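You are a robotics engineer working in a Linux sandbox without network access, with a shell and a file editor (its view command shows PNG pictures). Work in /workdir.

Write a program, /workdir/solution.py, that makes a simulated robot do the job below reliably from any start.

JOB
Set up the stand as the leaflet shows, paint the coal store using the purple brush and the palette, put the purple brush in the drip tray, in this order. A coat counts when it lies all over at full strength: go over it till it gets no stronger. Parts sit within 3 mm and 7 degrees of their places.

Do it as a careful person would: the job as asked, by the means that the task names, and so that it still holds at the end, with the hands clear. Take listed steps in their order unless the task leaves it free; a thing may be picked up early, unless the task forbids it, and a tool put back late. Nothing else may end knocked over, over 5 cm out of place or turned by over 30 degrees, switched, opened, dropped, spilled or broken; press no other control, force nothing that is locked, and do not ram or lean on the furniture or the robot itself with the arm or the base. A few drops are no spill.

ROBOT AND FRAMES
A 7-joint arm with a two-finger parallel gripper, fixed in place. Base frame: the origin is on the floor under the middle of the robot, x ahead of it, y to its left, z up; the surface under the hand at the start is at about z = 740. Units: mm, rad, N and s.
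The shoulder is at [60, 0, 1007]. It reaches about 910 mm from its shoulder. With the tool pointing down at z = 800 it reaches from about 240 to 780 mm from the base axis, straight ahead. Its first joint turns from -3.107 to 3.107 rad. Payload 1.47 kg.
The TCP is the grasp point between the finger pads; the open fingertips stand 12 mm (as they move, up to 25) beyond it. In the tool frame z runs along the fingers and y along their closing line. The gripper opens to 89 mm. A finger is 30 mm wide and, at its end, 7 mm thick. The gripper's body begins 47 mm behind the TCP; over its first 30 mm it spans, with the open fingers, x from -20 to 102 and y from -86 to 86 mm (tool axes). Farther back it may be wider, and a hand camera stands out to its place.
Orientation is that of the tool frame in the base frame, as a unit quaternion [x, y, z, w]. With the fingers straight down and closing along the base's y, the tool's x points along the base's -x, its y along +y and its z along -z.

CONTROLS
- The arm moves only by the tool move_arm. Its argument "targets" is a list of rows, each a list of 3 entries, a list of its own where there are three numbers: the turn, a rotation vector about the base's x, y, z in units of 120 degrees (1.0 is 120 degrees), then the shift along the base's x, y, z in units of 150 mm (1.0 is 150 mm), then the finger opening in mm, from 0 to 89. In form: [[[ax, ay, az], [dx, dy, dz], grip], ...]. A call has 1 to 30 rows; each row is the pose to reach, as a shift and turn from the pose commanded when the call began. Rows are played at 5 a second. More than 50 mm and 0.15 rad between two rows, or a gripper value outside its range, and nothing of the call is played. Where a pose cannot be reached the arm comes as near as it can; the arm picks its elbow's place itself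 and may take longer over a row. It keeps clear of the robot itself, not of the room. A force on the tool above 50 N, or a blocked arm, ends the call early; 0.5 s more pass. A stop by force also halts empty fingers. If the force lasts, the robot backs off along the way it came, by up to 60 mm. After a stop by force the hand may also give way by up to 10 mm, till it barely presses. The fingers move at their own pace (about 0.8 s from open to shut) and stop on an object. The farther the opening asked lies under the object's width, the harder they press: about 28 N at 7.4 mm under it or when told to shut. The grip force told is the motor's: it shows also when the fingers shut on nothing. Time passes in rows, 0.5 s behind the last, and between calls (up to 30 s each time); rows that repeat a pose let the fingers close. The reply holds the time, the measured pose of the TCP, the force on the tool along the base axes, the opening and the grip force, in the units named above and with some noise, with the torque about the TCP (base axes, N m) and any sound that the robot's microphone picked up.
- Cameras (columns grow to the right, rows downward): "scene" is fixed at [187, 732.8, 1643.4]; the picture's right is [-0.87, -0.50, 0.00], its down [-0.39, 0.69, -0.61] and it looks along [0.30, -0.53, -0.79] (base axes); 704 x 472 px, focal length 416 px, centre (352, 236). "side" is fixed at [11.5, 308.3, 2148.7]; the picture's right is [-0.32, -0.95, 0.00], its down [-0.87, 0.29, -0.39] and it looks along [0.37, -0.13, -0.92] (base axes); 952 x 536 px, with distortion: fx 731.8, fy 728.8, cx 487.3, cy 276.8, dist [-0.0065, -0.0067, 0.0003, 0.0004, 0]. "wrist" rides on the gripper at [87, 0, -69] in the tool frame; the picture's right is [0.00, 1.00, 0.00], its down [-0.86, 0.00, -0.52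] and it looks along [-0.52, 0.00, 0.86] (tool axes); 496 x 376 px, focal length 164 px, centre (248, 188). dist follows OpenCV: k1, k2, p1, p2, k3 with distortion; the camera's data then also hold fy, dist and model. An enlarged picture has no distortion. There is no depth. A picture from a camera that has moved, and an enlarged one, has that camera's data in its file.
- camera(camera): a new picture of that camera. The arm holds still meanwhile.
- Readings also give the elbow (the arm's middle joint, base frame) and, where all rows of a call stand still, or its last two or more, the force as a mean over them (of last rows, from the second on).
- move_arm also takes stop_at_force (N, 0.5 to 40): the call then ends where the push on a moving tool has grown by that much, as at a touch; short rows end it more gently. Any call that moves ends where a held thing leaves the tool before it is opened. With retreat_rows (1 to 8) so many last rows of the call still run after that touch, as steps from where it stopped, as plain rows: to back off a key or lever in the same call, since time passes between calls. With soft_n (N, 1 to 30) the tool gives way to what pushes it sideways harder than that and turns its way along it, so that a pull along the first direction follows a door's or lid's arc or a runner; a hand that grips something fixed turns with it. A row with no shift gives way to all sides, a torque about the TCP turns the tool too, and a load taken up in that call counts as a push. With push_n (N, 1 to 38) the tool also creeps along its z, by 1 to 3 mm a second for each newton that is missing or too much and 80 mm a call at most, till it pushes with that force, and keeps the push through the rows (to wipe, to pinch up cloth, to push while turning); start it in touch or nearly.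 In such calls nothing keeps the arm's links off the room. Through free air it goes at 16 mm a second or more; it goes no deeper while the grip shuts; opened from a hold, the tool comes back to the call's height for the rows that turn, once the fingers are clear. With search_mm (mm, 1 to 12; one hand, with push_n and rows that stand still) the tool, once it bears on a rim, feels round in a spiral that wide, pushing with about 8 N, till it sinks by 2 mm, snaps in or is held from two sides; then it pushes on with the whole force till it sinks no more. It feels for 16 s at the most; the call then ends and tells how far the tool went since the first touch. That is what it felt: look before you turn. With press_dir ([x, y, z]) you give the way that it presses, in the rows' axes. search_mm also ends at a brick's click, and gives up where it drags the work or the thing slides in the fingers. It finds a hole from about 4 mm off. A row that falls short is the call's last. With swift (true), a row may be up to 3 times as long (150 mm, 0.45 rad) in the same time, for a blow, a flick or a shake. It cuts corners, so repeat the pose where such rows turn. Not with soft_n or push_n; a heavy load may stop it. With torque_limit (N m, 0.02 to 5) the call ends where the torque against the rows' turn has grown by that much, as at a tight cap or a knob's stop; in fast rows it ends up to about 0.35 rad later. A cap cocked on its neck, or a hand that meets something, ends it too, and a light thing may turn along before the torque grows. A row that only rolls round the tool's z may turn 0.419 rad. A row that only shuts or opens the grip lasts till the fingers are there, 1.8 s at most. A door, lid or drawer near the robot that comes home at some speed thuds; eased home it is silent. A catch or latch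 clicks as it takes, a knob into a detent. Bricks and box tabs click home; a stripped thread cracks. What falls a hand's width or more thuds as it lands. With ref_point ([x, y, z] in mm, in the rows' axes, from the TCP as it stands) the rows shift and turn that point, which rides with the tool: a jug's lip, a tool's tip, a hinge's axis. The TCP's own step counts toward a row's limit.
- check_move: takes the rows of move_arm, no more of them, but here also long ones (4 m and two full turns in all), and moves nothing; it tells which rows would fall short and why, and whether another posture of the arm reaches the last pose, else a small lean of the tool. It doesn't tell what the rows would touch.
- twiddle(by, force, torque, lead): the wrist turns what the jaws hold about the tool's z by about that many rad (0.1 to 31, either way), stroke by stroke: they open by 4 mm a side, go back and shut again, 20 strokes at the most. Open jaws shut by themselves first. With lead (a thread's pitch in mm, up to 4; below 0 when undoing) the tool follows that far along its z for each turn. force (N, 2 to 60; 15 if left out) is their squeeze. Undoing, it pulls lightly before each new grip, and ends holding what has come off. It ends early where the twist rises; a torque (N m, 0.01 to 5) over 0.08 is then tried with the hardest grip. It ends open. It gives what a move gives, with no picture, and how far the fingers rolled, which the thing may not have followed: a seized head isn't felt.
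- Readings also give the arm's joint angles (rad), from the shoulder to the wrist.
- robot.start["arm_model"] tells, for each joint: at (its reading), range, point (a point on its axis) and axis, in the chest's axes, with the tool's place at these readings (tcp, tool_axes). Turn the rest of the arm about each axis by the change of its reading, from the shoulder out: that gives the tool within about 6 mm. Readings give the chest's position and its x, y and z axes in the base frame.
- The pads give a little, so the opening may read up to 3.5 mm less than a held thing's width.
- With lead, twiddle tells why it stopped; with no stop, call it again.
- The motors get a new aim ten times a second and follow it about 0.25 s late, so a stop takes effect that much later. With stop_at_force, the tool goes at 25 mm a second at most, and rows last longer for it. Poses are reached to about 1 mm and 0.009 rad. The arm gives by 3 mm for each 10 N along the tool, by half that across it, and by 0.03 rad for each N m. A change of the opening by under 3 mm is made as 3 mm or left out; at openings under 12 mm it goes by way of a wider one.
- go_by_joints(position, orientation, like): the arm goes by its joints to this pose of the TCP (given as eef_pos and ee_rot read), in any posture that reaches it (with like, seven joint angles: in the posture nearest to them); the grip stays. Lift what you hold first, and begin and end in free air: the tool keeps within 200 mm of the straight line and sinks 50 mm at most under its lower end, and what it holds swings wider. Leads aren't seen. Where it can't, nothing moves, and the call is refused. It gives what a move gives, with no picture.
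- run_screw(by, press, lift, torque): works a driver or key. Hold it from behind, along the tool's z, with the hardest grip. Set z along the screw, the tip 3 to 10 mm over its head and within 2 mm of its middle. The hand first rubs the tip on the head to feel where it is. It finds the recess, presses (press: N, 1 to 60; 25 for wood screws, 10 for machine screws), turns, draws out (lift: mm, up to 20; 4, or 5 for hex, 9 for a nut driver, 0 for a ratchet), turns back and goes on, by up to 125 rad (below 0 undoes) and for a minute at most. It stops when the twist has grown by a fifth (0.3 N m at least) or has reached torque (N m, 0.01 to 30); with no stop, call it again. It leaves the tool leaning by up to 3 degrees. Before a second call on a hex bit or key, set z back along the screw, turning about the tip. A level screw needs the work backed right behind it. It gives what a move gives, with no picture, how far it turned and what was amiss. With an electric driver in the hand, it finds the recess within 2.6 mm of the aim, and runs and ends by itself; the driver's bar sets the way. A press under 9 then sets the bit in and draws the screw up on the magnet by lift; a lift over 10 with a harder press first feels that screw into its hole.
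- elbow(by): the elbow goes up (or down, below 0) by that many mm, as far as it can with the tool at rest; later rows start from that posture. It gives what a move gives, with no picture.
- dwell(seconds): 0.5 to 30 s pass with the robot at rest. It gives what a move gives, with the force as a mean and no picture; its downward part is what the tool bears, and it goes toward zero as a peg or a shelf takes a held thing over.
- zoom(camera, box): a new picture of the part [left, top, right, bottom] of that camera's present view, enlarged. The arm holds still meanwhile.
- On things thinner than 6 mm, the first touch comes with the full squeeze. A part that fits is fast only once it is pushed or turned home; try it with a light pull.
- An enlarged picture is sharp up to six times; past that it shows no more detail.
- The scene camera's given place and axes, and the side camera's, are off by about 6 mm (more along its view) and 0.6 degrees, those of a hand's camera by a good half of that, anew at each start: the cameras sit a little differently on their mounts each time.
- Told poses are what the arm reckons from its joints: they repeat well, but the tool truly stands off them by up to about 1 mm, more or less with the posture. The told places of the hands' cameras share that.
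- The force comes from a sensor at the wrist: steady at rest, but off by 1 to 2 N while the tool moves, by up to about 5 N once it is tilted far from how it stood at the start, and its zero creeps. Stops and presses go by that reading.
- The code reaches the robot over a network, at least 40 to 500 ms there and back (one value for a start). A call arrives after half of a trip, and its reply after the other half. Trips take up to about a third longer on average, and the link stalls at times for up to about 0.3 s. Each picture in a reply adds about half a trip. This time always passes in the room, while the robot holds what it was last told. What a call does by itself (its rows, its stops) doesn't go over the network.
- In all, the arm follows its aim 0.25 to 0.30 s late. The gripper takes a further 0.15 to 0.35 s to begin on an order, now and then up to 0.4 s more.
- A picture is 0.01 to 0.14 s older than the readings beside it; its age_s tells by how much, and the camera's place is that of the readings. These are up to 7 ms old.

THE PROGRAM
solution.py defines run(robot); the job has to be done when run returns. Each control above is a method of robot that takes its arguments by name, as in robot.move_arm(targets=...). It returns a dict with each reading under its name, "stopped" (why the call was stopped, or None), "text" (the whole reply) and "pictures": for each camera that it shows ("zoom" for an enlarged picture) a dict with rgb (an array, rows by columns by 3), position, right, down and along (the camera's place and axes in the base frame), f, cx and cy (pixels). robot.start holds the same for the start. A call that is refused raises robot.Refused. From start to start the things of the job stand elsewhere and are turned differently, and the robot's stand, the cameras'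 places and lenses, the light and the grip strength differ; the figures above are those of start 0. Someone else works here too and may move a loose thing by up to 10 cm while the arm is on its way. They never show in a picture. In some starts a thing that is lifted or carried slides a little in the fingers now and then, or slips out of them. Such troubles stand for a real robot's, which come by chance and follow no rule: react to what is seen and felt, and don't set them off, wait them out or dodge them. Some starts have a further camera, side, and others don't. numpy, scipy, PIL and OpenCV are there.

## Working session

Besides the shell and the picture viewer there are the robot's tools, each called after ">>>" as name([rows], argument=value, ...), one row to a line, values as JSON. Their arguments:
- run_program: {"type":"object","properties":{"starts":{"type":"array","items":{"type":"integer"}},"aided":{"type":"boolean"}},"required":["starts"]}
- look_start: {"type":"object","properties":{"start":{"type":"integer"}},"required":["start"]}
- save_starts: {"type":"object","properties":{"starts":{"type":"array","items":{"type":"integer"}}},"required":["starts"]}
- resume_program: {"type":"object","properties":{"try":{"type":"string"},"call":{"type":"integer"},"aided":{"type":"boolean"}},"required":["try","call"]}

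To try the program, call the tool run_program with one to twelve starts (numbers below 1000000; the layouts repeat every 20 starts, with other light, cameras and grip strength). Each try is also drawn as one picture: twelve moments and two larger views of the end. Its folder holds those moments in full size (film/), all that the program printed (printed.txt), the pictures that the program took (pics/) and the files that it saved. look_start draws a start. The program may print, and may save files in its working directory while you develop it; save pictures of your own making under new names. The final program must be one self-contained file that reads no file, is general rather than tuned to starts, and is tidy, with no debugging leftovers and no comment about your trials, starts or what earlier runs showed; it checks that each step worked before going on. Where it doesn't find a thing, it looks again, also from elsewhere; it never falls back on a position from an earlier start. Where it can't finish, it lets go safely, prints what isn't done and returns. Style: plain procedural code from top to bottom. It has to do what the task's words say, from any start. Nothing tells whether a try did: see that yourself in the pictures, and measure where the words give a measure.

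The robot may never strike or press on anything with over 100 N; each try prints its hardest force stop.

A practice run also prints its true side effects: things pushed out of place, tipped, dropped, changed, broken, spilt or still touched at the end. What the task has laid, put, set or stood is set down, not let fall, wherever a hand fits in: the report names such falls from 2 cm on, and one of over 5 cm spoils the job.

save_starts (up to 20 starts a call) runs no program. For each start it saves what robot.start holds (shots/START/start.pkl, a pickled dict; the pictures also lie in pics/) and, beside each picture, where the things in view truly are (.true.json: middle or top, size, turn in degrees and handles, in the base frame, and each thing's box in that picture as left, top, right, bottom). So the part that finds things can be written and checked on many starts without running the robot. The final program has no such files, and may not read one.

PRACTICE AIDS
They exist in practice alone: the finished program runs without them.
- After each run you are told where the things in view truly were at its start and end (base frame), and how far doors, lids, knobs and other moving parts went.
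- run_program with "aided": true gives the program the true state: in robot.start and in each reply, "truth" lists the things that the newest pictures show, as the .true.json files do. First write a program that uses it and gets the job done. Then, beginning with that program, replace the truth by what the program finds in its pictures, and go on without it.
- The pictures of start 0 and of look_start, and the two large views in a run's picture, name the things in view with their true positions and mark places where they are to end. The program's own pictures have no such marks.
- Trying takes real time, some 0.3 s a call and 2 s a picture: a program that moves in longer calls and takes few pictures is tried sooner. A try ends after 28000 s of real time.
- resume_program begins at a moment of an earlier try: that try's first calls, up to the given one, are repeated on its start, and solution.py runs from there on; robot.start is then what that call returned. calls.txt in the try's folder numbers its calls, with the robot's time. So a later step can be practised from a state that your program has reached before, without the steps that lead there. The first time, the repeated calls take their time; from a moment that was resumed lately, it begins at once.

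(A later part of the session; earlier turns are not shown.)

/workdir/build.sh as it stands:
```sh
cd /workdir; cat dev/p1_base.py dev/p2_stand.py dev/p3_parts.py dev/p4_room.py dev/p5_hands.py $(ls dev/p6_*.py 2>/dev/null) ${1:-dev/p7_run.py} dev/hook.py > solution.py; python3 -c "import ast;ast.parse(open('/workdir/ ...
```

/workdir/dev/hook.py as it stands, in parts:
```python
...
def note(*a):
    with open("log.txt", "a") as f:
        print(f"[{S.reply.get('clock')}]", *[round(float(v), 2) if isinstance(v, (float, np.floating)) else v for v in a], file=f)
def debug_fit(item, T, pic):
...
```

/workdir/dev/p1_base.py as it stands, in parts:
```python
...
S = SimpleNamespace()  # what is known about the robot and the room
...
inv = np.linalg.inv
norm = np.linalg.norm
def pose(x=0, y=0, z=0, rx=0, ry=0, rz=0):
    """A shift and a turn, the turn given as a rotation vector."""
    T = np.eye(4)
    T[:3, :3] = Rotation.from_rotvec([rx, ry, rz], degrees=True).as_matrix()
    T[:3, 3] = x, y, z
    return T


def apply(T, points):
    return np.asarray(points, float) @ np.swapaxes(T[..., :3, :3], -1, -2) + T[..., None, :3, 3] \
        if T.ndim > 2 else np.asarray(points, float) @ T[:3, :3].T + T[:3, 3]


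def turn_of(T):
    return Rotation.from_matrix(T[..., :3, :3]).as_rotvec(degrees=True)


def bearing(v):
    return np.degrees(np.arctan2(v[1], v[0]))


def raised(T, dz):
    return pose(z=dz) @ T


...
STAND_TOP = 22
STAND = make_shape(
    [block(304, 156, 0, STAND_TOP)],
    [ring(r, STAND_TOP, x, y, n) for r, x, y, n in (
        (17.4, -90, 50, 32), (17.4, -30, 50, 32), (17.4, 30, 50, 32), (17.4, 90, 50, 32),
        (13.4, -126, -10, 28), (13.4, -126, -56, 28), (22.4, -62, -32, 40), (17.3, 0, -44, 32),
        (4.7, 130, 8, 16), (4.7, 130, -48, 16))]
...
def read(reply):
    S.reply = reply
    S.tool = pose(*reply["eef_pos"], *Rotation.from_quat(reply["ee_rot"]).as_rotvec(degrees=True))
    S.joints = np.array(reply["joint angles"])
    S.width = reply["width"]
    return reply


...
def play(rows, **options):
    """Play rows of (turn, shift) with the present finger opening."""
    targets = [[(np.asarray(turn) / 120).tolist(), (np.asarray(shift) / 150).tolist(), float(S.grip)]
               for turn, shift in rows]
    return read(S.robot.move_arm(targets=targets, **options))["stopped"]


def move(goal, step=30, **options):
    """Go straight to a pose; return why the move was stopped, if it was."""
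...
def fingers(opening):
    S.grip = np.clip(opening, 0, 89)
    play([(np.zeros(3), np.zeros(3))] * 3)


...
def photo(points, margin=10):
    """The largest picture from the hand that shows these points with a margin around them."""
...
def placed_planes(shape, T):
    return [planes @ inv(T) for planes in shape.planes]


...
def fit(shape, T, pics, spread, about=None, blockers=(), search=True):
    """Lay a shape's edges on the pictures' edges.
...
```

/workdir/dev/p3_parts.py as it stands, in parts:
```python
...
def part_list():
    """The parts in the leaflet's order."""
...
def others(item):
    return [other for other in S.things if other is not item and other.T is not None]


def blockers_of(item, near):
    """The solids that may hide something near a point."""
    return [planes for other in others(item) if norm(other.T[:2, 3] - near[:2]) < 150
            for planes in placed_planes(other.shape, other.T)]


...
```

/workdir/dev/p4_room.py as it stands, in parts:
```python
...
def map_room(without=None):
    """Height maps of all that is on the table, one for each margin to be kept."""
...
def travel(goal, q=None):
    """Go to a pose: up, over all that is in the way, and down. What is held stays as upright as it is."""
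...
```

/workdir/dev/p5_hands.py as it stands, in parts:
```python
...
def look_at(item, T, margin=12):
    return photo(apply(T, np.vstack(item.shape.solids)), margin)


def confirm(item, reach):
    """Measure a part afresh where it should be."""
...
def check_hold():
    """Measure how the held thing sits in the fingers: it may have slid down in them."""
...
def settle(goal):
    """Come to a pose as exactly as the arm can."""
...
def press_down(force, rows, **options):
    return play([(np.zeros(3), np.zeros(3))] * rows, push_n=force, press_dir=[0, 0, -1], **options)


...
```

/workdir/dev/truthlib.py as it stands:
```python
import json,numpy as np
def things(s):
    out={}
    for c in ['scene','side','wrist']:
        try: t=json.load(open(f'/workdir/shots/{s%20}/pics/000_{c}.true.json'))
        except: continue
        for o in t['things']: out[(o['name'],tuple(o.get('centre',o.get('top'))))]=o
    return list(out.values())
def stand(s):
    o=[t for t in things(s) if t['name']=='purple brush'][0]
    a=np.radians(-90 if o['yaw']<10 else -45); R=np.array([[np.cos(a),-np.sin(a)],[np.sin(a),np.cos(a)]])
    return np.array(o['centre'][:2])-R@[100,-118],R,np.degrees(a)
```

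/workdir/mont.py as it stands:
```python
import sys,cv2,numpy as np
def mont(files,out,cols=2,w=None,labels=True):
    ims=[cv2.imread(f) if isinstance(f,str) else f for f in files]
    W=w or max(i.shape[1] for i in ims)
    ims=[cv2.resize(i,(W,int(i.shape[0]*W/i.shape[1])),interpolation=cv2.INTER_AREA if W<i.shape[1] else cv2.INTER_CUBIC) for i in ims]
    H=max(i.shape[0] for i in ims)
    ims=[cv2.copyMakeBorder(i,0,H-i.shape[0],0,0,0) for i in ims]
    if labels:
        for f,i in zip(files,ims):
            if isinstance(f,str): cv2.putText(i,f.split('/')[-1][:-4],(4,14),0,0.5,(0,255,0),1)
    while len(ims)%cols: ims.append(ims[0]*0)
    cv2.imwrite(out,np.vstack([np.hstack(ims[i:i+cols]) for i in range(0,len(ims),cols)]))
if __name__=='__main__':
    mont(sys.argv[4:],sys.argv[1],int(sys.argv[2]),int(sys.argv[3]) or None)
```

```bash
cd /workdir && cat dev/p4_room.py dev/p5_hands.py dev/p7_run.py dev/hook.py lg.sh
```

```text
# ---------------------------------------------------------------- keeping clear

MARGINS = (1, 3, 6, 12, 24)
MAP_CORNER, MAP_CELL, MAP_SIZE = np.array([-700, -500]), 2, (550, 700)
BRUSH_RESTS = [block(8, 20, 0, 20, x + s, y) for x, y in ((100, -118), (-106, -118), (-106, -160)) for s in (-42, 27)]
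NEIGHBOURS = [block(300, 204, 0, 28, -492, 31), block(300, 150, 0, 45, -542, -155), block(70, 50, 0, 16, 418, -112),
              apply(pose(-590, 165), LEAFLET.solids[0])]


def map_room(without=None):
    """Height maps of all that is on the table, one for each margin to be kept."""
    to_stand = inv(S.stand)
    board = apply(to_stand @ S.leaflet, LEAFLET.solids[0] * [1.03, 1, 1] - [0, 4, 0])
    solids = STAND.solids + BRUSH_RESTS + NEIGHBOURS + [board]
    solids += [apply(to_stand @ other.T, solid) for other in others(without) for solid in other.shape.solids]
    heights = np.zeros(MAP_SIZE, np.float32)
    for corners in solids:
        mask = np.zeros(MAP_SIZE, np.uint8)
        cv2.fillConvexPoly(mask, cv2.convexHull(np.int32((corners[:, :2] - MAP_CORNER) / MAP_CELL * 16)), 1, shift=4)
        j, i = np.nonzero(mask)
        tops = ConvexHull(corners).equations
        tops = tops[tops[:, 2] > 0.4]
        z = (-(np.c_[i, j] * MAP_CELL + MAP_CORNER) @ tops[:, :2].T - tops[:, 3]) / tops[:, 2]
        heights[j, i] = np.maximum(heights[j, i], np.minimum(z.min(1), corners[:, 2].max()))
    S.maps = [cv2.dilate(heights, cv2.getStructuringElement(cv2.MORPH_ELLIPSE, (margin // MAP_CELL * 2 + 1,) * 2))
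              for margin in MARGINS]


@lru_cache(None)
def hand_points(opening):
    """Points all over the hand, its camera and the wrist, in the tool's frame."""
    points = []
    for corners in gripper_solids(opening) + [block(86, 52, -135, -47, 62), block(70, 70, -170, -95, -36),
                                              turned((48, -300), (48, -150), n=12)]:
        step = 4 if corners[:, 2].max() > 0 else 9
        grid = np.array(list(product(*[np.linspace(a, b, int((b - a) / step) + 2) for a, b in zip(corners.min(0), corners.max(0))])))
        planes = ConvexHull(corners).equations
        depth = (grid @ planes[:, :3].T + planes[:, 3]).max(1)
        points += [grid[(depth < 0.01) & (depth > -0.8 * step)], make_shape([corners], step=step).edges[:, :3], corners]
    return np.vstack(points)


def room(poses, points, above=1.0):
    """For each pose, how many of the margins these points keep while they stay so far above things."""
    P = apply(inv(S.stand) @ np.reshape(poses, (-1, 4, 4)), points)
    i, j = np.moveaxis(np.clip(np.rint((P[..., :2] - MAP_CORNER) / MAP_CELL).astype(int), 0, np.flip(MAP_SIZE) - 1), -1, 0)
    return sum((P[..., 2] - heights[j, i]).min(1) > above for heights in S.maps)


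def polar(T, q):
    """A tool pose as bearing, reach, height, the hand's heading against the bearing, and its lean."""
    beta = bearing_from_shoulder(T[:3, 3])
    R = pose(rz=-beta) @ T @ pose(rx=180)
    heading = bearing([R[0, 0] + R[1, 1], R[1, 0] - R[0, 1]])
    heading += 360 * round((-np.degrees(q[6]) - heading) / 360)
    return np.r_[beta, norm(T[:2, 3] - S.pivots[0, :2]), T[2, 3], heading, turn_of(pose(rz=-heading) @ R)[:2]]


def arc(a, b, step, turn):
    """Poses from one polar pose to another, at most a step and a turn apart."""
    def poses(n):
        return np.array([pose(*S.pivots[0, :2], rz=beta) @ pose(reach, 0, z, rz=heading) @ pose(rx=lean_x, ry=lean_y) @ pose(rx=180)
                         for beta, reach, z, heading, lean_x, lean_y in np.linspace(a, b, n + 1)])
    rough = poses(12)
    need = max(norm(np.diff(rough[:, :3, 3], axis=0), axis=1).max() / step, norm(turn_of(rough[1:] @ inv(rough[:-1])), axis=1).max() / turn)
    return poses(int(12 * need) + 1)


def travel(goal, q=None):
    """Go to a pose: up, over all that is in the way, and down. What is held stays as upright as it is."""
    q = inverse(goal)[0][0] if q is None else q
    points = hand_points(int(S.grip if S.held is None else S.width))
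    if S.held is not None:
        load = S.held.shape.edges[::3, :3]
        points = np.vstack([points, apply(S.hold, load), apply(inv(S.tool) @ raised(S.tool @ S.hold, -15), load)])
    start, end = polar(S.tool, S.joints), polar(goal, q)
    for height, reach in product(np.arange(min(start[2], end[2]), TABLE_Z + 480, 15), (1000, 780, 700, 620)):
        a, b = (np.r_[p[0], min(p[1], reach), max(p[2], height), p[3:]] for p in (start, end))
        across = arc(a, b, 12, 6)
        if (room(across, points, 15).min() >= 4
                and inverse(across[::3], np.linspace(S.joints, q, len(across))[::3])[1].all()):
            break
    else:
        raise Trouble("there is no free way for the hand")
    path = []
    for p, r in ((start, a), (a, b), (b, end)):
        if abs(p - r).max() > 0.01:
            leg = list(arc(p, r, 40 if S.held is None else 30, 7.5))
            path += leg[1:] + leg[-1:]
    for k in range(0, len(path), 20):
        stopped = play([(turn_of(T @ inv(S.tool)), (T - S.tool)[:3, 3]) for T in path[k:k + 20]])
        if stopped:
            raise Trouble(stopped)
    note("travel", len(path), "rows, height", height - TABLE_Z, "joints", S.joints, "planned", q)
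    if norm((goal - S.tool)[:3, 3]) > 5:
        raise Trouble("the hand did not get there")

# ---------------------------------------------------------------- picking and seating

SPARE = 14  # how much wider than a thing the fingers open
CRAMP = np.array([np.inf, 9, 4, 1.5, 0.5, 0])  # the cost of keeping only so many margins


def posture_costs(poses, opening, lift):
    """How awkward each tool pose is, with the pose so much above it; infinite if it cannot be taken."""
    poses = np.array(poses)
    costs = CRAMP[room(poses, hand_points(opening))]
    free = np.isfinite(costs)
    if free.any():
        q, ok = inverse(poses[free])
        ok &= inverse(raised(poses[free], lift), q)[1]
        costs[free] += np.where(ok, (q[:, 6] / 2.7) ** 4 + 0.1 * abs(q[:, 6]) + 0.3 * abs(q[:, 4]) + 2 * np.maximum(0, 0.9 - q[:, 3]), np.inf)
    return costs


def grip_pose(item, heading, tilt, width):
    """The tool in a part's frame, with the fingertips above the rim of the part's socket."""
    lowest = max(tip_reach(width) * np.cos(np.radians(tilt)), 0) + 15.5 * abs(np.sin(np.radians(tilt)))
    return pose(z=max(item.grip_z, item.sinks * (item.place[2] < STAND_TOP) + 2 + lowest)) @ hand(heading, tilt)


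def plan(item):
    """The easiest grip that serves both for taking a part and for seating it."""
    map_room(item)
    seat = S.stand @ pose(*item.place)
    yaws = range(0, 360, item.period or 15)
    top = max(solid[:, 2].max() for solid in item.shape.solids)
    options = []
    for width, tilt in product({width for _, width in item.grips}, (0, 15, -15, 30, -30, 42)):
        headings = [heading for heading, w in item.grips if w == width]
        grips = [grip_pose(item, heading, tilt, width) for heading in headings]
        depth = top - grips[0][2, 3] + tip_reach(width) * np.cos(np.radians(tilt)) + 8 * abs(np.sin(np.radians(tilt)))
        if depth > 4:
            taking = posture_costs([item.T @ G for G in grips], width + SPARE, 70)
            turns = sorted({(heading + yaw) % 360 for heading in headings for yaw in yaws})
            seating = dict(zip(turns, posture_costs([seat @ grip_pose(item, turn, tilt, width) for turn in turns], width + 8, 50)))
            options += [(cost + seating[(heading + yaw) % 360] + abs(tilt) / 25 + 20 / depth + 0.5 * (width != item.grips[0][1]),
                         heading, tilt, width, yaw) for heading, cost in zip(headings, taking) for yaw in yaws]
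    cost, heading, tilt, width, yaw = min(options)
    note("plan", item.name, cost, "heading", heading, "tilt", tilt, "width", width, "yaw", yaw)
    if np.isinf(cost):
        raise Trouble(f"there is no way to hold the {item.name}")
    return grip_pose(item, heading, tilt, width), width, yaw


def look_at(item, T, margin=12):
    return photo(apply(T, np.vstack(item.shape.solids)), margin)


def confirm(item, reach):
    """Measure a part afresh where it should be."""
    pic = look_at(item, item.T, 10 + reach)
    T, share = refit(item, item.T, [pic], reach)
    debug_fit(item, T, pic)
    note("confirm", item.name, share, (inv(item.T) @ T)[:3, 3], turn_of(inv(item.T) @ T))
    if share < 0.25:
        raise Trouble(f"the {item.name} is not where it was")
    item.T = T


def guarded(goal, force=6):
    if move(goal, 10, stop_at_force=force):
        raise Trouble("the hand met something")


def take(item, grip, width):
    top = max(solid[:, 2].max() for solid in item.shape.solids)
    fingers(width + SPARE)
    map_room()
    travel(raised(item.T @ grip, max(top + 15, 95) + 25 - grip[2, 3]))
    confirm(item, 6)
    move(raised(item.T @ grip, top + 33 - grip[2, 3]))
    confirm(item, 3)
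    guarded(item.T @ grip)
    fingers(width - 8)
    note("gripped", S.width, S.reply["grasp_force"], S.reply["wrist_force"])
    if abs(S.width - width) > 5:
        raise Trouble(f"the {item.name} is not between the fingers")
    S.held, S.hold, item.T = item, inv(S.tool) @ item.T, None
    S.hold[1, 3] = 0
    move(raised(S.tool, 8), 5)
    check_hold()


def check_hold():
    """Measure how the held thing sits in the fingers: it may have slid down in them."""
    item = S.held
    T = S.tool @ S.hold
    corners = apply(T, np.vstack(item.shape.solids))
    pic = photo(np.vstack([corners, corners - [0, 0, 20]]), 6)
    fits = [fit(item.shape, raised(T, -slide), [pic], (2.5, 0.7, 3, 1, 4 + slide / 3, 2), about=S.tool) for slide in range(0, 30, 5)]
    T, share = max(fits, key=lambda found: found[1] - 0.002 * norm((found[0] - T)[:3, 3]))
    note("hold", np.array([f[1] for f in fits]), (inv(S.tool) @ T)[:3, 3] - S.hold[:3, 3], turn_of(inv(S.tool) @ T @ inv(S.hold)), S.width)
    debug_fit(item, T, pic)
    S.hold = inv(S.tool) @ T
    return share


def settle(goal):
    """Come to a pose as exactly as the arm can."""
    for _ in range(6):
        if norm((goal - S.tool)[:2, 3]) < 0.2 and abs((goal - S.tool)[2, 3]) < 1 and norm(turn_of(goal @ inv(S.tool))) < 0.5:
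            break
        move(goal, 10)
        note("  settle", (S.tool - goal)[:3, 3], turn_of(S.tool @ inv(goal)))


def press_down(force, rows, **options):
    return play([(np.zeros(3), np.zeros(3))] * rows, push_n=force, press_dir=[0, 0, -1], **options)


def seat(item, yaw):
    local = pose(*item.place, rz=yaw)
    map_room()
    travel(raised(S.stand @ local, item.sinks + 30) @ inv(S.hold))
    check_hold()
    move(raised(S.stand @ local, item.sinks + 8) @ inv(S.hold), 10)
    check_hold()
    held = placed_planes(item.shape, S.tool @ S.hold)
    spot = apply(S.stand, [*item.place[:2], STAND_TOP])
    pic = photo(spot, 75)
    stand, share = fit(STAND, S.stand, [pic], (1.5, 1.5, 1.5, 0, 0, 0.3), about=S.stand @ pose(*item.place), blockers=held + blockers_of(item, spot))
    note("stand here", share, (inv(S.stand @ local) @ stand @ local)[:3, 3])
    debug_fit(SimpleNamespace(name="stand", shape=STAND), stand, pic)
    target = stand @ local
    if item.place[2] > STAND_TOP:
        base = S.parts[S.parts.index(item) - 1]
        T, share = fit(base.shape, base.T, [look_at(base, base.T)], (1.5, 1.5, 1.5, 0, 0, 3), blockers=held)
        note("base here", share, (inv(base.T) @ T)[:3, 3], turn_of(inv(base.T) @ T))
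        target = T @ pose(z=item.place[2] - base.place[2], rz=round(bearing((inv(T) @ target)[:, 0]) / 90) * 90)
    settle(raised(target, item.sinks + 3) @ inv(S.hold))
    for force in (4, 4, 8, 8, 12):
        z = S.tool[2, 3]
        press_down(force, 8)
        note("pressed", (inv(target) @ S.tool @ S.hold)[:3, 3], S.reply["wrist_force"], S.reply["wrist_torque"], S.reply["stopped"])
    item.T, item.seated, S.held = target @ pose(z=(inv(target) @ S.tool @ S.hold)[2, 3] + 3), True, None
    fingers(S.width + 10)
    move(raised(S.tool, 45), 10)
    confirm(item, 3)
    note("seated", (inv(S.stand) @ item.T)[:3, 3], bearing((inv(S.stand) @ item.T)[:, 0]))

def get_ready(robot):
    S.robot, S.mount, S.grip, S.held, S.layer = robot, NOMINAL_CAMERA, 89, None, (None, None)
    read(robot.start)
    learn_arm(robot.start)
    find_stand()
    near = calibrate()
    pics = survey([(-300, -120), (-200, 60), (-70, -130), (70, 60), (200, -120), (300, 40)])
    S.wood = colour_at(pics, apply(S.stand, np.linspace([-140, -72, STAND_TOP], [140, -72, STAND_TOP])))
    S.parts = part_list()
    S.things = list(S.parts)
    find_leaflet(pics + near)
    for item in S.parts:
        locate(item, pics, np.arange(-460, 480, 1.5), np.arange(-290, 300, 1.5))


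def run(robot):
    get_ready(robot)
    for item in S.parts:
        try:
            grip, width, yaw = plan(item)
            take(item, grip, width)
            seat(item, yaw)
        except Trouble as trouble:
            note("TROUBLE", trouble)
            return


import pickle, time, os
np.set_printoptions(precision=2, suppress=True, linewidth=200)
_log = []
def note(*a):
    with open("log.txt", "a") as f:
        print(f"[{S.reply.get('clock')}]", *[round(float(v), 2) if isinstance(v, (float, np.floating)) else v for v in a], file=f)
def debug_fit(item, T, pic):
    k = 2
    im = cv2.resize(pic.rgb, None, fx=k, fy=k, interpolation=cv2.INTER_CUBIC)[..., ::-1].copy()
    for u, v in seen_edges(item.shape, T, pic)[1]:
        cv2.circle(im, (int(((u + .5) * k - .5) * 16), int(((v + .5) * k - .5) * 16)), 14, (0, 255, 0), -1, cv2.LINE_AA, 4)
    _log.append(1)
    note('   fit picture', len(_log))
    cv2.imwrite(f"fit{len(_log):03d}_{item.name.replace(' ', '_')}.jpg", im)
    tr = [t for t in S.reply.get("truth", [])]
    pickle.dump(dict(name=item.name, T=T, pic=SimpleNamespace(**{k: v for k, v in vars(pic).items() if k != "clear"}), stand=S.stand, held=S.held is item, width=S.width, truth=tr), open(f"fit{len(_log):03d}.pkl", "wb"))
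grep -v -E "candidate|calibration|fit picture|leaflet" /workdir/runs/$1/log.txt | tail -n +3
```

View /workdir/start0/pics/000_side.png

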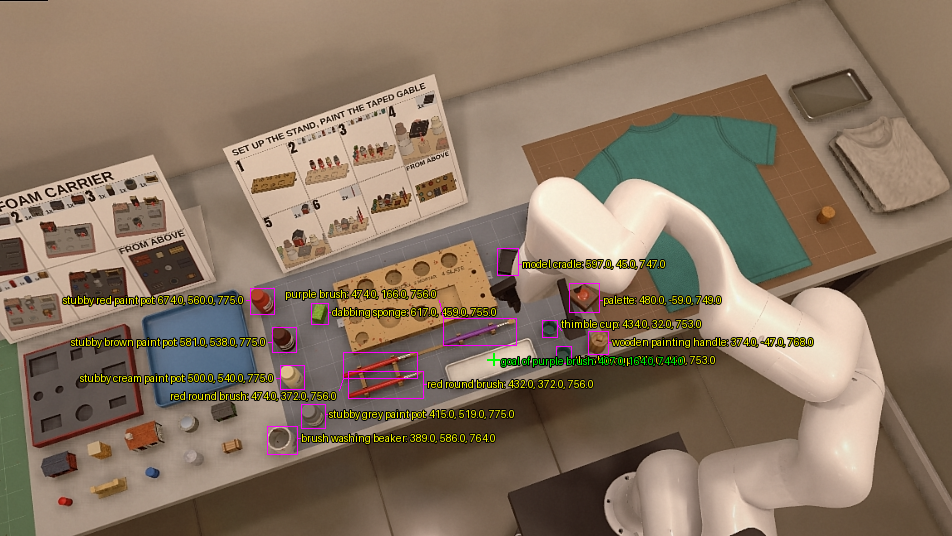

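```bash
cd /workdir && ls runs runs/013_start12 | head -80; cat dev/off.py; cat dev/t_plan.py; nproc; free -g
```

```text
runs:
002_start0
003_start0
004_start0
005_start0
006_start0
007_start0
008_start0
009_start0
009_start1
010_start10
010_start2
010_start3
010_start4
010_start5
010_start6
010_start7
010_start8
010_start9
011_start11
011_start12
011_start13
011_start14
011_start15
011_start16
011_start17
011_start18
011_start19
012_start10
012_start12
013_start12
013_start2
014_start12

runs/013_start12:
calls.txt
film
film.png
fit001.pkl
fit001_brown_pot.jpg
fit002.pkl
fit002_brown_pot.jpg
fit003.pkl
fit003_brown_pot.jpg
fit004.pkl
fit004_brown_pot.jpg
fit005.pkl
fit005_brown_pot.jpg
fit006.pkl
fit006_stand.jpg
fit007.pkl
fit007_brown_pot.jpg
fit008.pkl
fit008_red_pot.jpg
fit009.pkl
fit009_red_pot.jpg
fit010.pkl
fit010_red_pot.jpg
fit011.pkl
fit011_red_pot.jpg
fit012.pkl
fit012_red_pot.jpg
fit013.pkl
fit013_stand.jpg
fit014.pkl
fit014_red_pot.jpg
fit015.pkl
fit015_cream_pot.jpg
fit016.pkl
fit016_cream_pot.jpg
fit017.pkl
fit017_cream_pot.jpg
fit018.pkl
fit018_cream_pot.jpg
fit019.pkl
fit019_cream_pot.jpg
fit020.pkl
fit020_stand.jpg
fit021.pkl
fit021_cream_pot.jpg
import pickle,sys,time
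sys.path.insert(0,'/workdir'); sys.path.insert(0,'/workdir/dev')
import numpy as np,cv2
from mont import mont
import truthlib
def load_parts(g,*names):
    for n in names: exec(compile(open(f'/workdir/dev/{n}.py').read(),n,'exec'),g)
    g['note']=lambda *a: print(*a)
def save(f,rgb): cv2.imwrite(f,np.ascontiguousarray(rgb[...,::-1]))
def truth(s):
    o,R,a=truthlib.stand(s)
    out=[]
    for t in truthlib.things(s):
        c=t.get('centre',t.get('top'))
        out.append((t['name'],R.T@(np.array(c[:2])-o),(t.get('yaw',0)-a+180)%360-180))
    return out
np.set_printoptions(precision=2,suppress=True,linewidth=200)
def overlay(g,shape,T,pic,size=110,k=2,col=(0,255,0),crop=True):
    im=cv2.resize(pic.rgb,None,fx=k,fy=k,interpolation=cv2.INTER_CUBIC)[...,::-1].copy()
    pts,uv,n=g['seen_edges'](shape,T,pic)
    for u,v in uv: cv2.circle(im,(int(((u+.5)*k-.5)*16),int(((v+.5)*k-.5)*16)),10,col,-1,cv2.LINE_AA,4)
    if not crop: return im
    c=(uv.mean(0) if len(uv) else np.array([248,188]))*k
    return cv2.getRectSubPix(im,(size*k,size*k),(float(c[0]),float(c[1])))
from off import *
load_parts(globals(),'p1_base','p2_stand','p3_parts','p4_room','p5_hands')
key={'brown pot':'brown','red pot':'red paint','cream pot':'cream','grey pot':'grey','thimble cup':'cup','coal store':'store','drip tray':'tray'}
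import os
for s in map(int,sys.argv[1:]):
    t0=time.time()
    st=pickle.load(open(f'/workdir/shots/{s}/start.pkl','rb')); learn_arm(st); read(st); S.held=None; S.grip=89
    if not os.path.exists(f'/workdir/sv/l{s}.pkl'):
        d=pickle.load(open(f'/workdir/sv/{s}.pkl','rb')); S.stand=d['stand']; pics=d['pics']; S.layer=(None,None); note=lambda *a:0
        S.wood=colour_at(pics,apply(S.stand,np.linspace([-140,-72,22],[140,-72,22]))); find_leaflet(pics+d['cal'])
        pickle.dump((S.stand,S.leaflet),open(f'/workdir/sv/l{s}.pkl','wb'))
    S.stand,S.leaflet=pickle.load(open(f'/workdir/sv/l{s}.pkl','rb'))
    tr=truth(s); S.parts=S.things=part_list(); out=[]
    for it in S.parts:
        k=[i for i,t in enumerate(tr) if key.get(it.name,it.name) in t[0]][0]; n,xy,y=tr.pop(k)
        it.T=S.stand@pose(*xy,rz=y)
    S.parts[-1].period=360
    for it in S.parts:
        note=lambda *a: out.append(f'{a[1][:4]} {a[2]:.1f} t{a[6]}')
        try: g,w,y=plan(it)
        except Trouble: y=0
        it.T=S.stand@pose(*it.place,rz=y)
    print(s,' | '.join(out),round(time.time()-t0,1),flush=True)
2
               total        used        free      shared  buff/cache   available
Mem:               3           0           3           0           0           3
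Swap:              0           0           0
```

```bash
cd /workdir && python3 - <<'E'
import pickle
d=pickle.load(open('runs/013_start12/fit007.pkl','rb'))
for t in d['truth']: print(t)
E
head -30 runs/013_start12/calls.txt | cut -c1-200; sh lg.sh 013_start12 | head -40
```

```text
{'name': 'stubby brown paint pot', 'centre': [542.0, 356.0, 783.0], 'size': [34.0, 34.0, 70.0], 'yaw': 153.0, 'tilt': 0, 'foot_top_z': [748.0, 818.0]}
{'name': 'stubby red paint pot', 'centre': [277.0, 328.0, 775.0], 'size': [34.0, 34.0, 70.0], 'yaw': -80.0, 'tilt': 0, 'foot_top_z': [740.0, 810.0]}
{'name': 'stubby cream paint pot', 'centre': [463.0, 487.0, 775.0], 'size': [34.0, 34.0, 70.0], 'yaw': -147.0, 'tilt': 0, 'foot_top_z': [740.0, 810.0]}
{'name': 'stubby grey paint pot', 'centre': [363.0, 543.0, 775.0], 'size': [34.0, 34.0, 70.0], 'yaw': 83.0, 'tilt': 0, 'foot_top_z': [740.0, 810.0]}
{'name': 'thimble cup', 'centre': [554.0, 70.0, 753.0], 'size': [30.0, 29.0, 26.0], 'yaw': -120.0, 'tilt': 0, 'foot_top_z': [740.0, 766.0]}
{'name': 'thimble cup', 'centre': [366.0, 54.0, 753.0], 'size': [30.0, 29.0, 26.0], 'yaw': -1.0, 'tilt': 0, 'foot_top_z': [740.0, 766.0]}
{'name': 'brush washing beaker', 'centre': [502.0, 559.0, 764.0], 'size': [44.0, 44.0, 48.0], 'yaw': 87.0, 'tilt': 0, 'foot_top_z': [740.0, 788.0]}
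{'name': 'dabbing sponge', 'centre': [300.0, 544.0, 755.0], 'size': [20.0, 32.0, 30.0], 'yaw': 72.0, 'tilt': 0, 'foot_top_z': [740.0, 770.0]}
{'name': 'wooden painting handle', 'centre': [292.0, -19.0, 768.0], 'size': [34.0, 34.0, 57.0], 'yaw': 168.0, 'tilt': 0, 'foot_top_z': [740.0, 797.0]}
{'name': 'model cradle', 'centre': [476.0, -40.0, 747.0], 'size': [54.0, 68.0, 14.0], 'yaw': 164.0, 'tilt': 0, 'foot_top_z': [740.0, 754.0]}
{'name': 'coal store', 'centre': [651.0, -18.0, 774.0], 'size': [49.0, 60.0, 69.0], 'yaw': 158.0, 'tilt': 0, 'foot_top_z': [740.0, 809.0]}
{'name': 'palette', 'centre': [395.0, -38.0, 749.0], 'size': [42.0, 52.0, 18.0], 'yaw': -101.0, 'tilt': 0, 'foot_top_z': [740.0, 758.0]}
{'name': 'red round brush', 'centre': [332.0, 372.0, 756.0], 'size': [10.0, 10.0, 150.0], 'yaw': 1.0, 'tilt': 90, 'foot_top_z': [750.0, 763.0]}
{'name': 'red round brush', 'centre': [374.0, 372.0, 756.0], 'size': [10.0, 10.0, 150.0], 'yaw': 1.0, 'tilt': 90, 'foot_top_z': [750.0, 763.0]}
{'name': 'purple brush', 'centre': [374.0, 166.0, 756.0], 'size': [10.0, 10.0, 150.0], 'yaw': 1.0, 'tilt': 90, 'foot_top_z': [750.0, 763.0]}
{'name': 'drip tray', 'top': [290.0, 189.0, 744.0], 'size': [172.0, 42.0], 'yaw': -94.0}
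1 6.2 s go_by_joints
2 7.6 s dwell
3 7.9 s zoom
4 12.8 s go_by_joints
5 14.2 s dwell
6 14.6 s zoom
7 17.4 s go_by_joints
8 18.7 s dwell
9 19.1 s zoom
10 22.0 s go_by_joints
11 23.3 s dwell
12 23.6 s zoom
13 26.6 s go_by_joints
14 27.9 s dwell
15 28.2 s zoom
16 30.8 s go_by_joints
17 32.2 s dwell
18 32.6 s zoom
19 37.0 s go_by_joints
20 38.3 s dwell
21 38.6 s zoom
22 39.1 s zoom
23 39.6 s zoom
24 40.2 s zoom
25 42.5 s go_by_joints
26 43.9 s dwell
27 44.2 s zoom
28 44.7 s zoom
29 45.1 s zoom
30 45.6 s zoom
[67.0] plan brown pot 0.57 heading 195 tilt 0 width 34 yaw 345
[91.0] travel 18 rows, height 119.9 joints [ 0.62  0.29  0.52  2.05 -0.19  0.85 -0.59] planned [ 1.11  0.25 -0.    2.05  0.    0.84 -0.72]
[91.0] confirm brown pot 0.63 [-0.27 -0.45 -0.39] [ 0.  0. -0.]
[92.8] confirm brown pot 0.62 [ 0.44  0.31 -0.21] [ 0.  0. -0.]
[99.5] gripped 34.0 27.0 [-0.1, 0.6, 0.0]
[101.0] hold [0.66 0.19 0.37 0.35 0.31 0.41] [-0.33 -0.04 -0.34] [-0.19 -0.03 -0.03] 34.0
[106.0] travel 16 rows, height 94.4 joints [ 0.37  0.59  0.33  1.65 -0.22  0.94 -0.8 ] planned [ 0.63  0.57  0.    1.64  0.    0.93 -0.94]
[106.0] hold [0.61 0.61 0.36 0.38 0.28 0.4 ] [ 0.13  0.1  -0.03] [-0.1   0.08  0.03] 34.0
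[108.4] hold [0.57 0.58 0.36 0.33 0.3  0.33] [-0.06 -0.01  0.06] [ 0.02  0.06 -0.04] 34.0
[108.4] stand here 0.96 [-0.32 -0.65 -0.43]
[111.0]   settle [0.48 0.81 0.82] [ 0.04 -0.03 -0.07]
[112.2]   settle [-0.12 -0.79 -0.48] [ 0.04 -0.03 -0.07]
[113.5]   settle [-0.72  0.41  0.62] [ 0.04 -0.03 -0.07]
[114.8]   settle [ 0.78 -0.29 -0.98] [ 0.04 -0.03 -0.07]
[116.1]   settle [-0.92  0.21 -0.08] [ 0.04 -0.03 -0.07]
[117.3]   settle [ 0.68 -0.49  0.82] [ 0.04 -0.03 -0.07]
[119.8] pressed [-0.04  0.55 12.72] [-1.6, -1.5, 3.5] [-0.05, 0.08, 0.01] None
[122.2] pressed [ 0.23  0.58 12.42] [-1.7, -1.8, 3.4] [-0.07, 0.07, 0.01] None
[124.7] pressed [ 0.37  0.41 -0.18] [-3.5, -5.0, 8.3] [-0.14, 0.14, 0.02] None
[127.2] pressed [ 0.37  0.41 -0.18] [-2.9, -4.8, 6.9] [-0.1, 0.12, 0.01] None
[129.6] pressed [ 0.35  0.51 -0.18] [-4.6, -5.8, 9.9] [-0.16, 0.14, 0.01] None
[134.0] confirm brown pot 0.35 [-2.88 -0.4  -0.86] [0. 0. 0.]
[134.0] seated [-93.36  49.82   9.53] -15.01
[134.0] plan red pot 0.51 heading 120 tilt 0 width 34 yaw 45
[140.9] travel 15 rows, height 132.6 joints [ 0.56 -0.1   0.43  2.48  0.06  0.75  0.42] planned [ 0.98 -0.09 -0.    2.48  0.    0.75  0.46]
[140.9] confirm red pot 0.64 [-0.57 -0.99 -0.29] [ 0.  0. -0.]
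[142.8] confirm red pot 0.63 [ 0.17 -0.11 -0.2 ] [ 0.  0. -0.]
[149.3] gripped 34.0 26.9 [0.4, -0.1, 0.0]
[150.7] hold [0.63 0.27 0.37 0.35 0.35 0.26] [-0.57 -0.12  0.01] [-0.09  0.13 -0.06] 34.0
[155.7] travel 16 rows, height 94.3 joints [ 0.27  0.49  0.32  1.81 -0.19  0.87 -0.63] planned [ 0.55  0.47  0.    1.81  0.    0.86 -0.77]
[155.7] hold [0.66 0.64 0.31 0.35 0.34 0.33] [ 0.01  0.07 -0.02] [ 0.   -0.02 -0.  ] 34.0
[158.1] hold [0.67 0.59 0.34 0.38 0.25 0.31] [0.08 0.11 0.02] [-0.13  0.12 -0.03] 34.0
[158.1] stand here 0.97 [-0.89 -0.08 -0.28]
[160.7]   settle [ 0.3  -0.21 -0.  ] [-0.06 -0.31 -0.27]
[162.1]   settle [ 0.    0.59 -0.3 ] [-0.04 -0.15 -0.27]
[163.4]   settle [-0.3  -0.61  0.8 ] [-0.04 -0.15 -0.27]
[164.6]   settle [ 0.    0.49 -0.7 ] [-0.04 -0.15 -0.27]
[165.9]   settle [ 0.6  -0.61 -0.  ] [-0.04 -0.15 -0.27]
[167.1]   settle [ 0.    0.69 -0.1 ] [-0.04 -0.15 -0.27]
[169.6] pressed [ 0.04 -0.53  4.1 ] [0.8, -2.6, -0.2] [-0.04, -0.02, 0.01] None
```

```bash
cd /workdir && cat dev/r_noise.py; grep -v -E "candidate|calib" runs/014_start12/log.txt | cut -c1-220 | head -90
```

```text
def run(robot):
    S.robot, S.mount, S.grip, S.held = robot, NOMINAL_CAMERA, 89, None
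    read(robot.start); learn_arm(robot.start)
    goal = pose(500, 200, 950) @ hand(30); swing(goal, inverse(goal)[0][0])
    C = goal[:3, 3].copy(); Z = np.zeros(3)
    note("after swing", S.tool[:3, 3] - C)
    for size, rows in ((0.12, 2), (0.2, 2), (0.3, 2), (0.5, 2), (1, 2), (3, 2), (20, 2), (1, 8), (3, 29)):
        es = []
        for k in range(14):
            d = np.array([0, 0, size * (-1) ** k])
            play([(Z, d * min(i + 1, rows - 1) / (rows - 1)) for i in range(rows)]); C += d
            es.append(S.tool[:3, 3] - C)
        es = np.array(es); note(size, rows, "mean", es.mean(0), "sd", es.std(0), "x:", es[:, 0])
    es = []
    for k in range(10):
        play([(Z, Z)] * 3, push_n=3, press_dir=[0, 0, -1]); es.append(S.tool[:3, 3] - C)
    note("creep", np.array(es).T)
    es = []
    for k in range(10):
        play([(Z, np.array([0, 0, 3.]))] * 2); es.append(S.tool[:3, 3] - C)
    note("up", np.array(es).T)
    es = []
    for k in range(8):
        play([(Z, np.array([0, 0, -2.5 * i])) for i in range(1, 5)], stop_at_force=5); es.append(S.tool[:3, 3] - C)
    note("guarded", np.array(es).T)
[4.9] after swing [-0.1  0.1 -0.3]
[22.7] 0.12 2 mean [-0.1   0.1  -0.36] sd [0.   0.   0.06] x: [-0.1 -0.1 -0.1 -0.1 -0.1 -0.1 -0.1 -0.1 -0.1 -0.1 -0.1 -0.1 -0.1 -0.1]
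[40.3] 0.2 2 mean [-0.1   0.09 -0.4 ] sd [0.   0.03 0.1 ] x: [-0.1 -0.1 -0.1 -0.1 -0.1 -0.1 -0.1 -0.1 -0.1 -0.1 -0.1 -0.1 -0.1 -0.1]
[58.2] 0.3 2 mean [-0.1   0.09 -0.45] sd [0.   0.03 0.15] x: [-0.1 -0.1 -0.1 -0.1 -0.1 -0.1 -0.1 -0.1 -0.1 -0.1 -0.1 -0.1 -0.1 -0.1]
[75.8] 0.5 2 mean [-0.1   0.1  -0.55] sd [0.   0.   0.25] x: [-0.1 -0.1 -0.1 -0.1 -0.1 -0.1 -0.1 -0.1 -0.1 -0.1 -0.1 -0.1 -0.1 -0.1]
[93.7] 1 2 mean [ 0.01  0.16 -0.16] sd [0.09 0.12 0.12] x: [ 0.   0.   0.  -0.1  0.  -0.1  0.   0.2  0.   0.   0.2  0.   0.  -0.1]
[111.7] 3 2 mean [-0.21 -0.01 -0.08] sd [0.21 0.14 0.23] x: [-0.2 -0.3 -0.6 -0.3 -0.2 -0.1 -0.4 -0.3 -0.4 -0.3 -0.1  0.2  0.   0.1]
[129.4] 20 2 mean [0.05 0.01 0.02] sd [0.29 0.21 0.19] x: [ 0.   0.3 -0.5  0.2  0.3 -0.3  0.2  0.3 -0.5  0.3  0.3  0.   0.3 -0.2]
[164.0] 1 8 mean [-0.19 -0.25 -0.16] sd [0.08 0.09 0.08] x: [-0.3 -0.2 -0.2 -0.4 -0.1 -0.1 -0.2 -0.2 -0.2 -0.2 -0.2 -0.1 -0.2 -0.1]
[257.6] 3 29 mean [-0.14 -0.15 -0.23] sd [0.15 0.11 0.14] x: [-0.1 -0.1  0.1 -0.1 -0.2 -0.3 -0.3 -0.5  0.  -0.1  0.1 -0.2 -0.2 -0.1]
[272.4] creep [[ -0.2  -0.3   0.1   0.1   0.    0.1   0.2   0.1   0.3   0.2]
 [  0.   -0.3  -0.2   0.1  -0.1   0.2   0.    0.1   0.    0.3]
 [ -3.8  -8.4 -11.6 -16.1 -20.7 -24.6 -28.1 -32.4 -36.5 -40.2]]
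[285.2] up [[  0.2   0.2   0.   -0.2  -0.1   0.1  -0.3   0.4   0.5   0.3]
 [  0.3   0.3   0.    0.3   0.1   0.1   0.    0.2   0.2   0.1]
 [-37.2 -34.2 -31.5 -28.3 -25.3 -22.4 -19.2 -16.3 -13.2 -10.2]]
[298.5] guarded [[ -0.2  -0.1   0.1  -0.4   0.    0.1  -0.1   0.1]
 [  0.1  -0.1   0.3  -0.1   0.1   0.1   0.    0.1]
 [-20.5 -30.2 -40.9 -50.9 -60.2 -70.7 -80.6 -90.5]]
```

```bash
cd /workdir && python3 - <<'E'
import re
s=open('dev/p5_hands.py').read()
i=s.index('def settle(goal):')
s=s[:i]+'''def press_down(force, rows, **options):
    return play([(np.zeros(3), np.zeros(3))] * rows, push_n=force, press_dir=[0, 0, -1], **options)


def seat(item, yaw):
    local = pose(*item.place, rz=yaw)
    map_room()
    travel(raised(S.stand @ local, item.sinks + 30) @ inv(S.hold))
    check_hold()
    move(raised(S.stand @ local, item.sinks + 8) @ inv(S.hold), 10)
    check_hold()
    held = placed_planes(item.shape, S.tool @ S.hold)
    spot = apply(S.stand, [*item.place[:2], STAND_TOP])
    pic = photo(spot, 75)
    stand, share = fit(STAND, S.stand, [pic], (1.5, 1.5, 1.5, 0, 0, 0.3), about=S.stand @ pose(*item.place), blockers=held + blockers_of(item, spot))
    note("stand here", share, (inv(S.stand @ local) @ stand @ local)[:3, 3])
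    debug_fit(SimpleNamespace(name="stand", shape=STAND), stand, pic)
    target = stand @ local
    if item.place[2] > STAND_TOP:
        base = S.parts[S.parts.index(item) - 1]
        pic = look_at(base, base.T)
        T, share = fit(base.shape, base.T, [pic], (1.5, 1.5, 1.5, 0, 0, 3), blockers=held + placed_planes(STAND, stand))
        debug_fit(base, T, pic)
        note("base here", share, (inv(base.T) @ T)[:3, 3], turn_of(inv(base.T) @ T))
        target = T @ pose(z=item.place[2] - base.place[2], rz=round(bearing((inv(T) @ target)[:, 0]) / 90) * 90)

    def where():
        return (inv(target) @ S.tool @ S.hold)[:3, 3], turn_of(inv(target) @ S.tool @ S.hold)

    move(raised(target, item.sinks + 2.5) @ inv(S.hold), 10)
    note("above", *where())
    stopped = move(raised(S.tool, -item.sinks - 2.5 - 14), 2, stop_at_force=3)
    note("down", *where(), S.reply["wrist_force"], stopped)
    if where()[0][2] > item.sinks - 2.5:
        stopped = press_down(8, 5, search_mm=3)
        note("searched", *where(), S.reply["wrist_force"], S.reply["text"])
    press_down(5, 6)
    note("pressed", *where(), S.reply["wrist_force"])
    item.T, item.seated, S.held = target @ pose(z=where()[0][2] + 1.5), True, None
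    fingers(S.width + 10)
    move(raised(S.tool, 45), 10)
    confirm(item, 3)
    note("seated", (inv(S.stand) @ item.T)[:3, 3], bearing((inv(S.stand) @ item.T)[:, 0]))
    note_truth(item)
'''
s=s.replace('''    if abs(S.width - width) > 5:''','''    if abs(S.width - width) > 7:''')
open('dev/p5_hands.py','w').write(s)
s=open('dev/p3_parts.py').read()
s=s.replace('''    return [planes for other in others(item) if norm(other.T[:2, 3] - near[:2]) < 150
            for planes in placed_planes(other.shape, other.T)]''','''    return [planes for other in others(item) if norm(other.T[:2, 3] - near[:2]) < 150
            for planes in placed_planes(other.shape, other.T)] + placed_planes(STAND, raised(S.stand, -1)) * (item is not S.held)''')
open('dev/p3_parts.py','w').write(s)
s=open('dev/hook.py').read()
s+='''
def note_truth(item):
    S.reply = S.robot.dwell(seconds=0.5)
    key = {"brown pot": "brown", "red pot": "red paint", "cream pot": "cream", "grey pot": "grey"}.get(item.name, item.name)
    for t in S.reply.get("truth", []):
        if key in t["name"]:
            c = apply(inv(S.stand), t.get("centre", t.get("top")))
            note("      TRUTH", t["name"], c, "yaw", (t.get("yaw", 0) - bearing(S.stand[:, 0]) + 180) % 360 - 180, "tilt", t.get("tilt"), "foot", t.get("foot_top_z"))
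class _Count:
    def __init__(self, robot, n=0):
        self._r, self.n, self.start, self.Refused = robot, n, robot.start, robot.Refused
    def __getattr__(self, name):
        f = getattr(self._r, name)
        def g(**k):
            self.n += 1
            return f(**k)
        return g
def checkpoint(label):
    if hasattr(S.robot, "n"):
        note("CHECKPOINT", S.robot.n, label)
        pickle.dump({k: v for k, v in vars(S).items() if k not in ("robot", "layer", "maps")}, open(f"state{S.robot.n}.pkl", "wb"))
_run, _get_ready = run, get_ready
def get_ready(robot):
    if robot.start["clock"] > 1:
        folder, n = open("/workdir/resume.txt").read().split()
        vars(S).update(pickle.load(open(f"/workdir/runs/{folder}/state{n}.pkl", "rb")))
        S.robot, S.layer = _Count(robot, int(n)), (None, None)
        for item, fresh in zip(S.parts, part_list()):
            vars(item).update({k: v for k, v in vars(fresh).items() if k not in ("T", "seated")})
    else:
        _get_ready(_Count(robot))
'''
open('dev/hook.py','w').write(s)
s=open('dev/p7_run.py').read()
s=s.replace('''        try:
            grip''','''        if item.seated:
            continue
        checkpoint(item.name)
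        try:
            grip''')
open('dev/p7_run.py','w').write(s)
E
sed -i 's/blockers=held + blockers_of(item, spot))/blockers=held + blockers_of(item, spot))/' dev/p5_hands.py; sh build.sh
```

```text
(no output)
```

>>> run_program(starts=[12,2], aided=true)

```text
start 12: the program ran to its end; ended at 625 s after 323 calls; force stops 0; side effects: none; picture: runs/015_start12/film.png
truly, at the start (base frame, mm): stubby brown paint pot middle [285.0, 454.0, 775.0], turned 169.0 degrees; stubby red paint pot middle [277.0, 328.0, 775.0], turned -80.0 degrees; stubby cream paint pot middle [463.0, 487.0, 775.0], turned -147.0 degrees; stubby grey paint pot middle [363.0, 543.0, 775.0], turned 83.0 degrees; thimble cup middle [554.0, 70.0, 753.0], turned -120.0 degrees; thimble cup middle [366.0, 54.0, 753.0], turned -1.0 degrees; brush washing beaker middle [502.0, 559.0, 764.0], turned 87.0 degrees; dabbing sponge middle [300.0, 544.0, 755.0], turned 72.0 degrees; wooden painting handle middle [292.0, -19.0, 768.0], turned 168.0 degrees; model cradle middle [476.0, -40.0, 747.0], turned 164.0 degrees; coal store middle [651.0, -18.0, 774.0], turned 158.0 degrees; palette middle [395.0, -38.0, 749.0], turned -101.0 degrees; red round brush middle [332.0, 372.0, 756.0], turned 1.0 degrees; red round brush middle [374.0, 372.0, 756.0], turned 1.0 degrees; purple brush middle [374.0, 166.0, 756.0], turned 1.0 degrees; drip tray top [290.0, 189.0, 744.0], turned -94.0 degrees
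truly, at the end (base frame, mm): stubby brown paint pot middle [542.0, 356.0, 783.0], turned 154.0 degrees; stubby red paint pot middle [542.0, 296.0, 783.0], turned -34.0 degrees; stubby cream paint pot middle [542.0, 235.0, 783.0], turned -116.0 degrees; stubby grey paint pot middle [543.0, 175.0, 783.0], turned 147.0 degrees; thimble cup middle [436.0, 391.0, 767.0], turned 166.0 degrees; thimble cup middle [482.0, 391.0, 767.0], turned -17.0 degrees; brush washing beaker middle [458.0, 327.0, 778.0], turned 28.0 degrees; dabbing sponge middle [541.0, 396.0, 771.0], turned 90.0 degrees; wooden painting handle middle [448.0, 266.0, 773.0], turned -87.0 degrees; model cradle middle [448.0, 266.0, 800.0], turned -88.0 degrees; coal store middle [449.0, 266.0, 837.0], turned -88.0 degrees; palette middle [460.0, 203.0, 765.0], turned -89.0 degrees; red round brush middle [332.0, 372.0, 756.0], turned 1.0 degrees; red round brush middle [374.0, 372.0, 756.0], turned 1.0 degrees; purple brush middle [374.0, 166.0, 756.0], turned 1.0 degrees; drip tray top [290.0, 189.0, 744.0], turned -94.0 degrees

start 2: the program ran to its end; ended at 378 s after 222 calls; force stops 0; side effects: none; picture: runs/015_start2/film.png
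truly, at the start (base frame, mm): stubby brown paint pot middle [81.0, 481.0, 775.0], turned 65.0 degrees; stubby red paint pot middle [46.0, 420.0, 775.0], turned -116.0 degrees; stubby cream paint pot middle [207.0, 517.0, 775.0], turned 138.0 degrees; stubby grey paint pot middle [356.0, 568.0, 775.0], turned 35.0 degrees; thimble cup middle [463.0, 82.0, 753.0], turned -43.0 degrees; thimble cup middle [488.0, -12.0, 753.0], turned -146.0 degrees; brush washing beaker middle [159.0, 442.0, 764.0], turned 148.0 degrees; dabbing sponge middle [306.0, 647.0, 755.0], turned 4.0 degrees; wooden painting handle middle [507.0, 162.0, 768.0], turned -33.0 degrees; model cradle middle [630.0, 193.0, 747.0], turned 38.0 degrees; coal store middle [752.0, 287.0, 774.0], turned -127.0 degrees; palette middle [539.0, 93.0, 749.0], turned -63.0 degrees; red round brush middle [219.0, 321.0, 756.0], turned 46.0 degrees; red round brush middle [249.0, 351.0, 756.0], turned 46.0 degrees; purple brush middle [395.0, 205.0, 756.0], turned 46.0 degrees; drip tray top [340.0, 173.0, 744.0], turned -40.0 degrees
truly, at the end (base frame, mm): stubby brown paint pot middle [380.0, 458.0, 783.0], turned 35.0 degrees; stubby red paint pot middle [422.0, 416.0, 783.0], turned -87.0 degrees; stubby cream paint pot middle [464.0, 372.0, 783.0], turned 34.0 degrees; stubby grey paint pot middle [507.0, 330.0, 783.0], turned -85.0 degrees; thimble cup middle [279.0, 408.0, 767.0], turned 3.0 degrees; thimble cup middle [312.0, 441.0, 767.0], turned -101.0 degrees; brush washing beaker middle [159.0, 442.0, 764.0], turned 148.0 degrees; dabbing sponge middle [351.0, 485.0, 770.0], turned -45.0 degrees; wooden painting handle middle [507.0, 162.0, 768.0], turned -33.0 degrees; model cradle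 middle [630.0, 193.0, 747.0], turned 38.0 degrees; coal store middle [752.0, 287.0, 774.0], turned -127.0 degrees; palette middle [546.0, 95.0, 749.0], turned -62.0 degrees; red round brush middle [219.0, 321.0, 756.0], turned 46.0 degrees; red round brush middle [249.0, 351.0, 756.0], turned 46.0 degrees; purple brush middle [395.0, 205.0, 756.0], turned 46.0 degrees; drip tray top [340.0, 173.0, 744.0], turned -40.0 degrees
```

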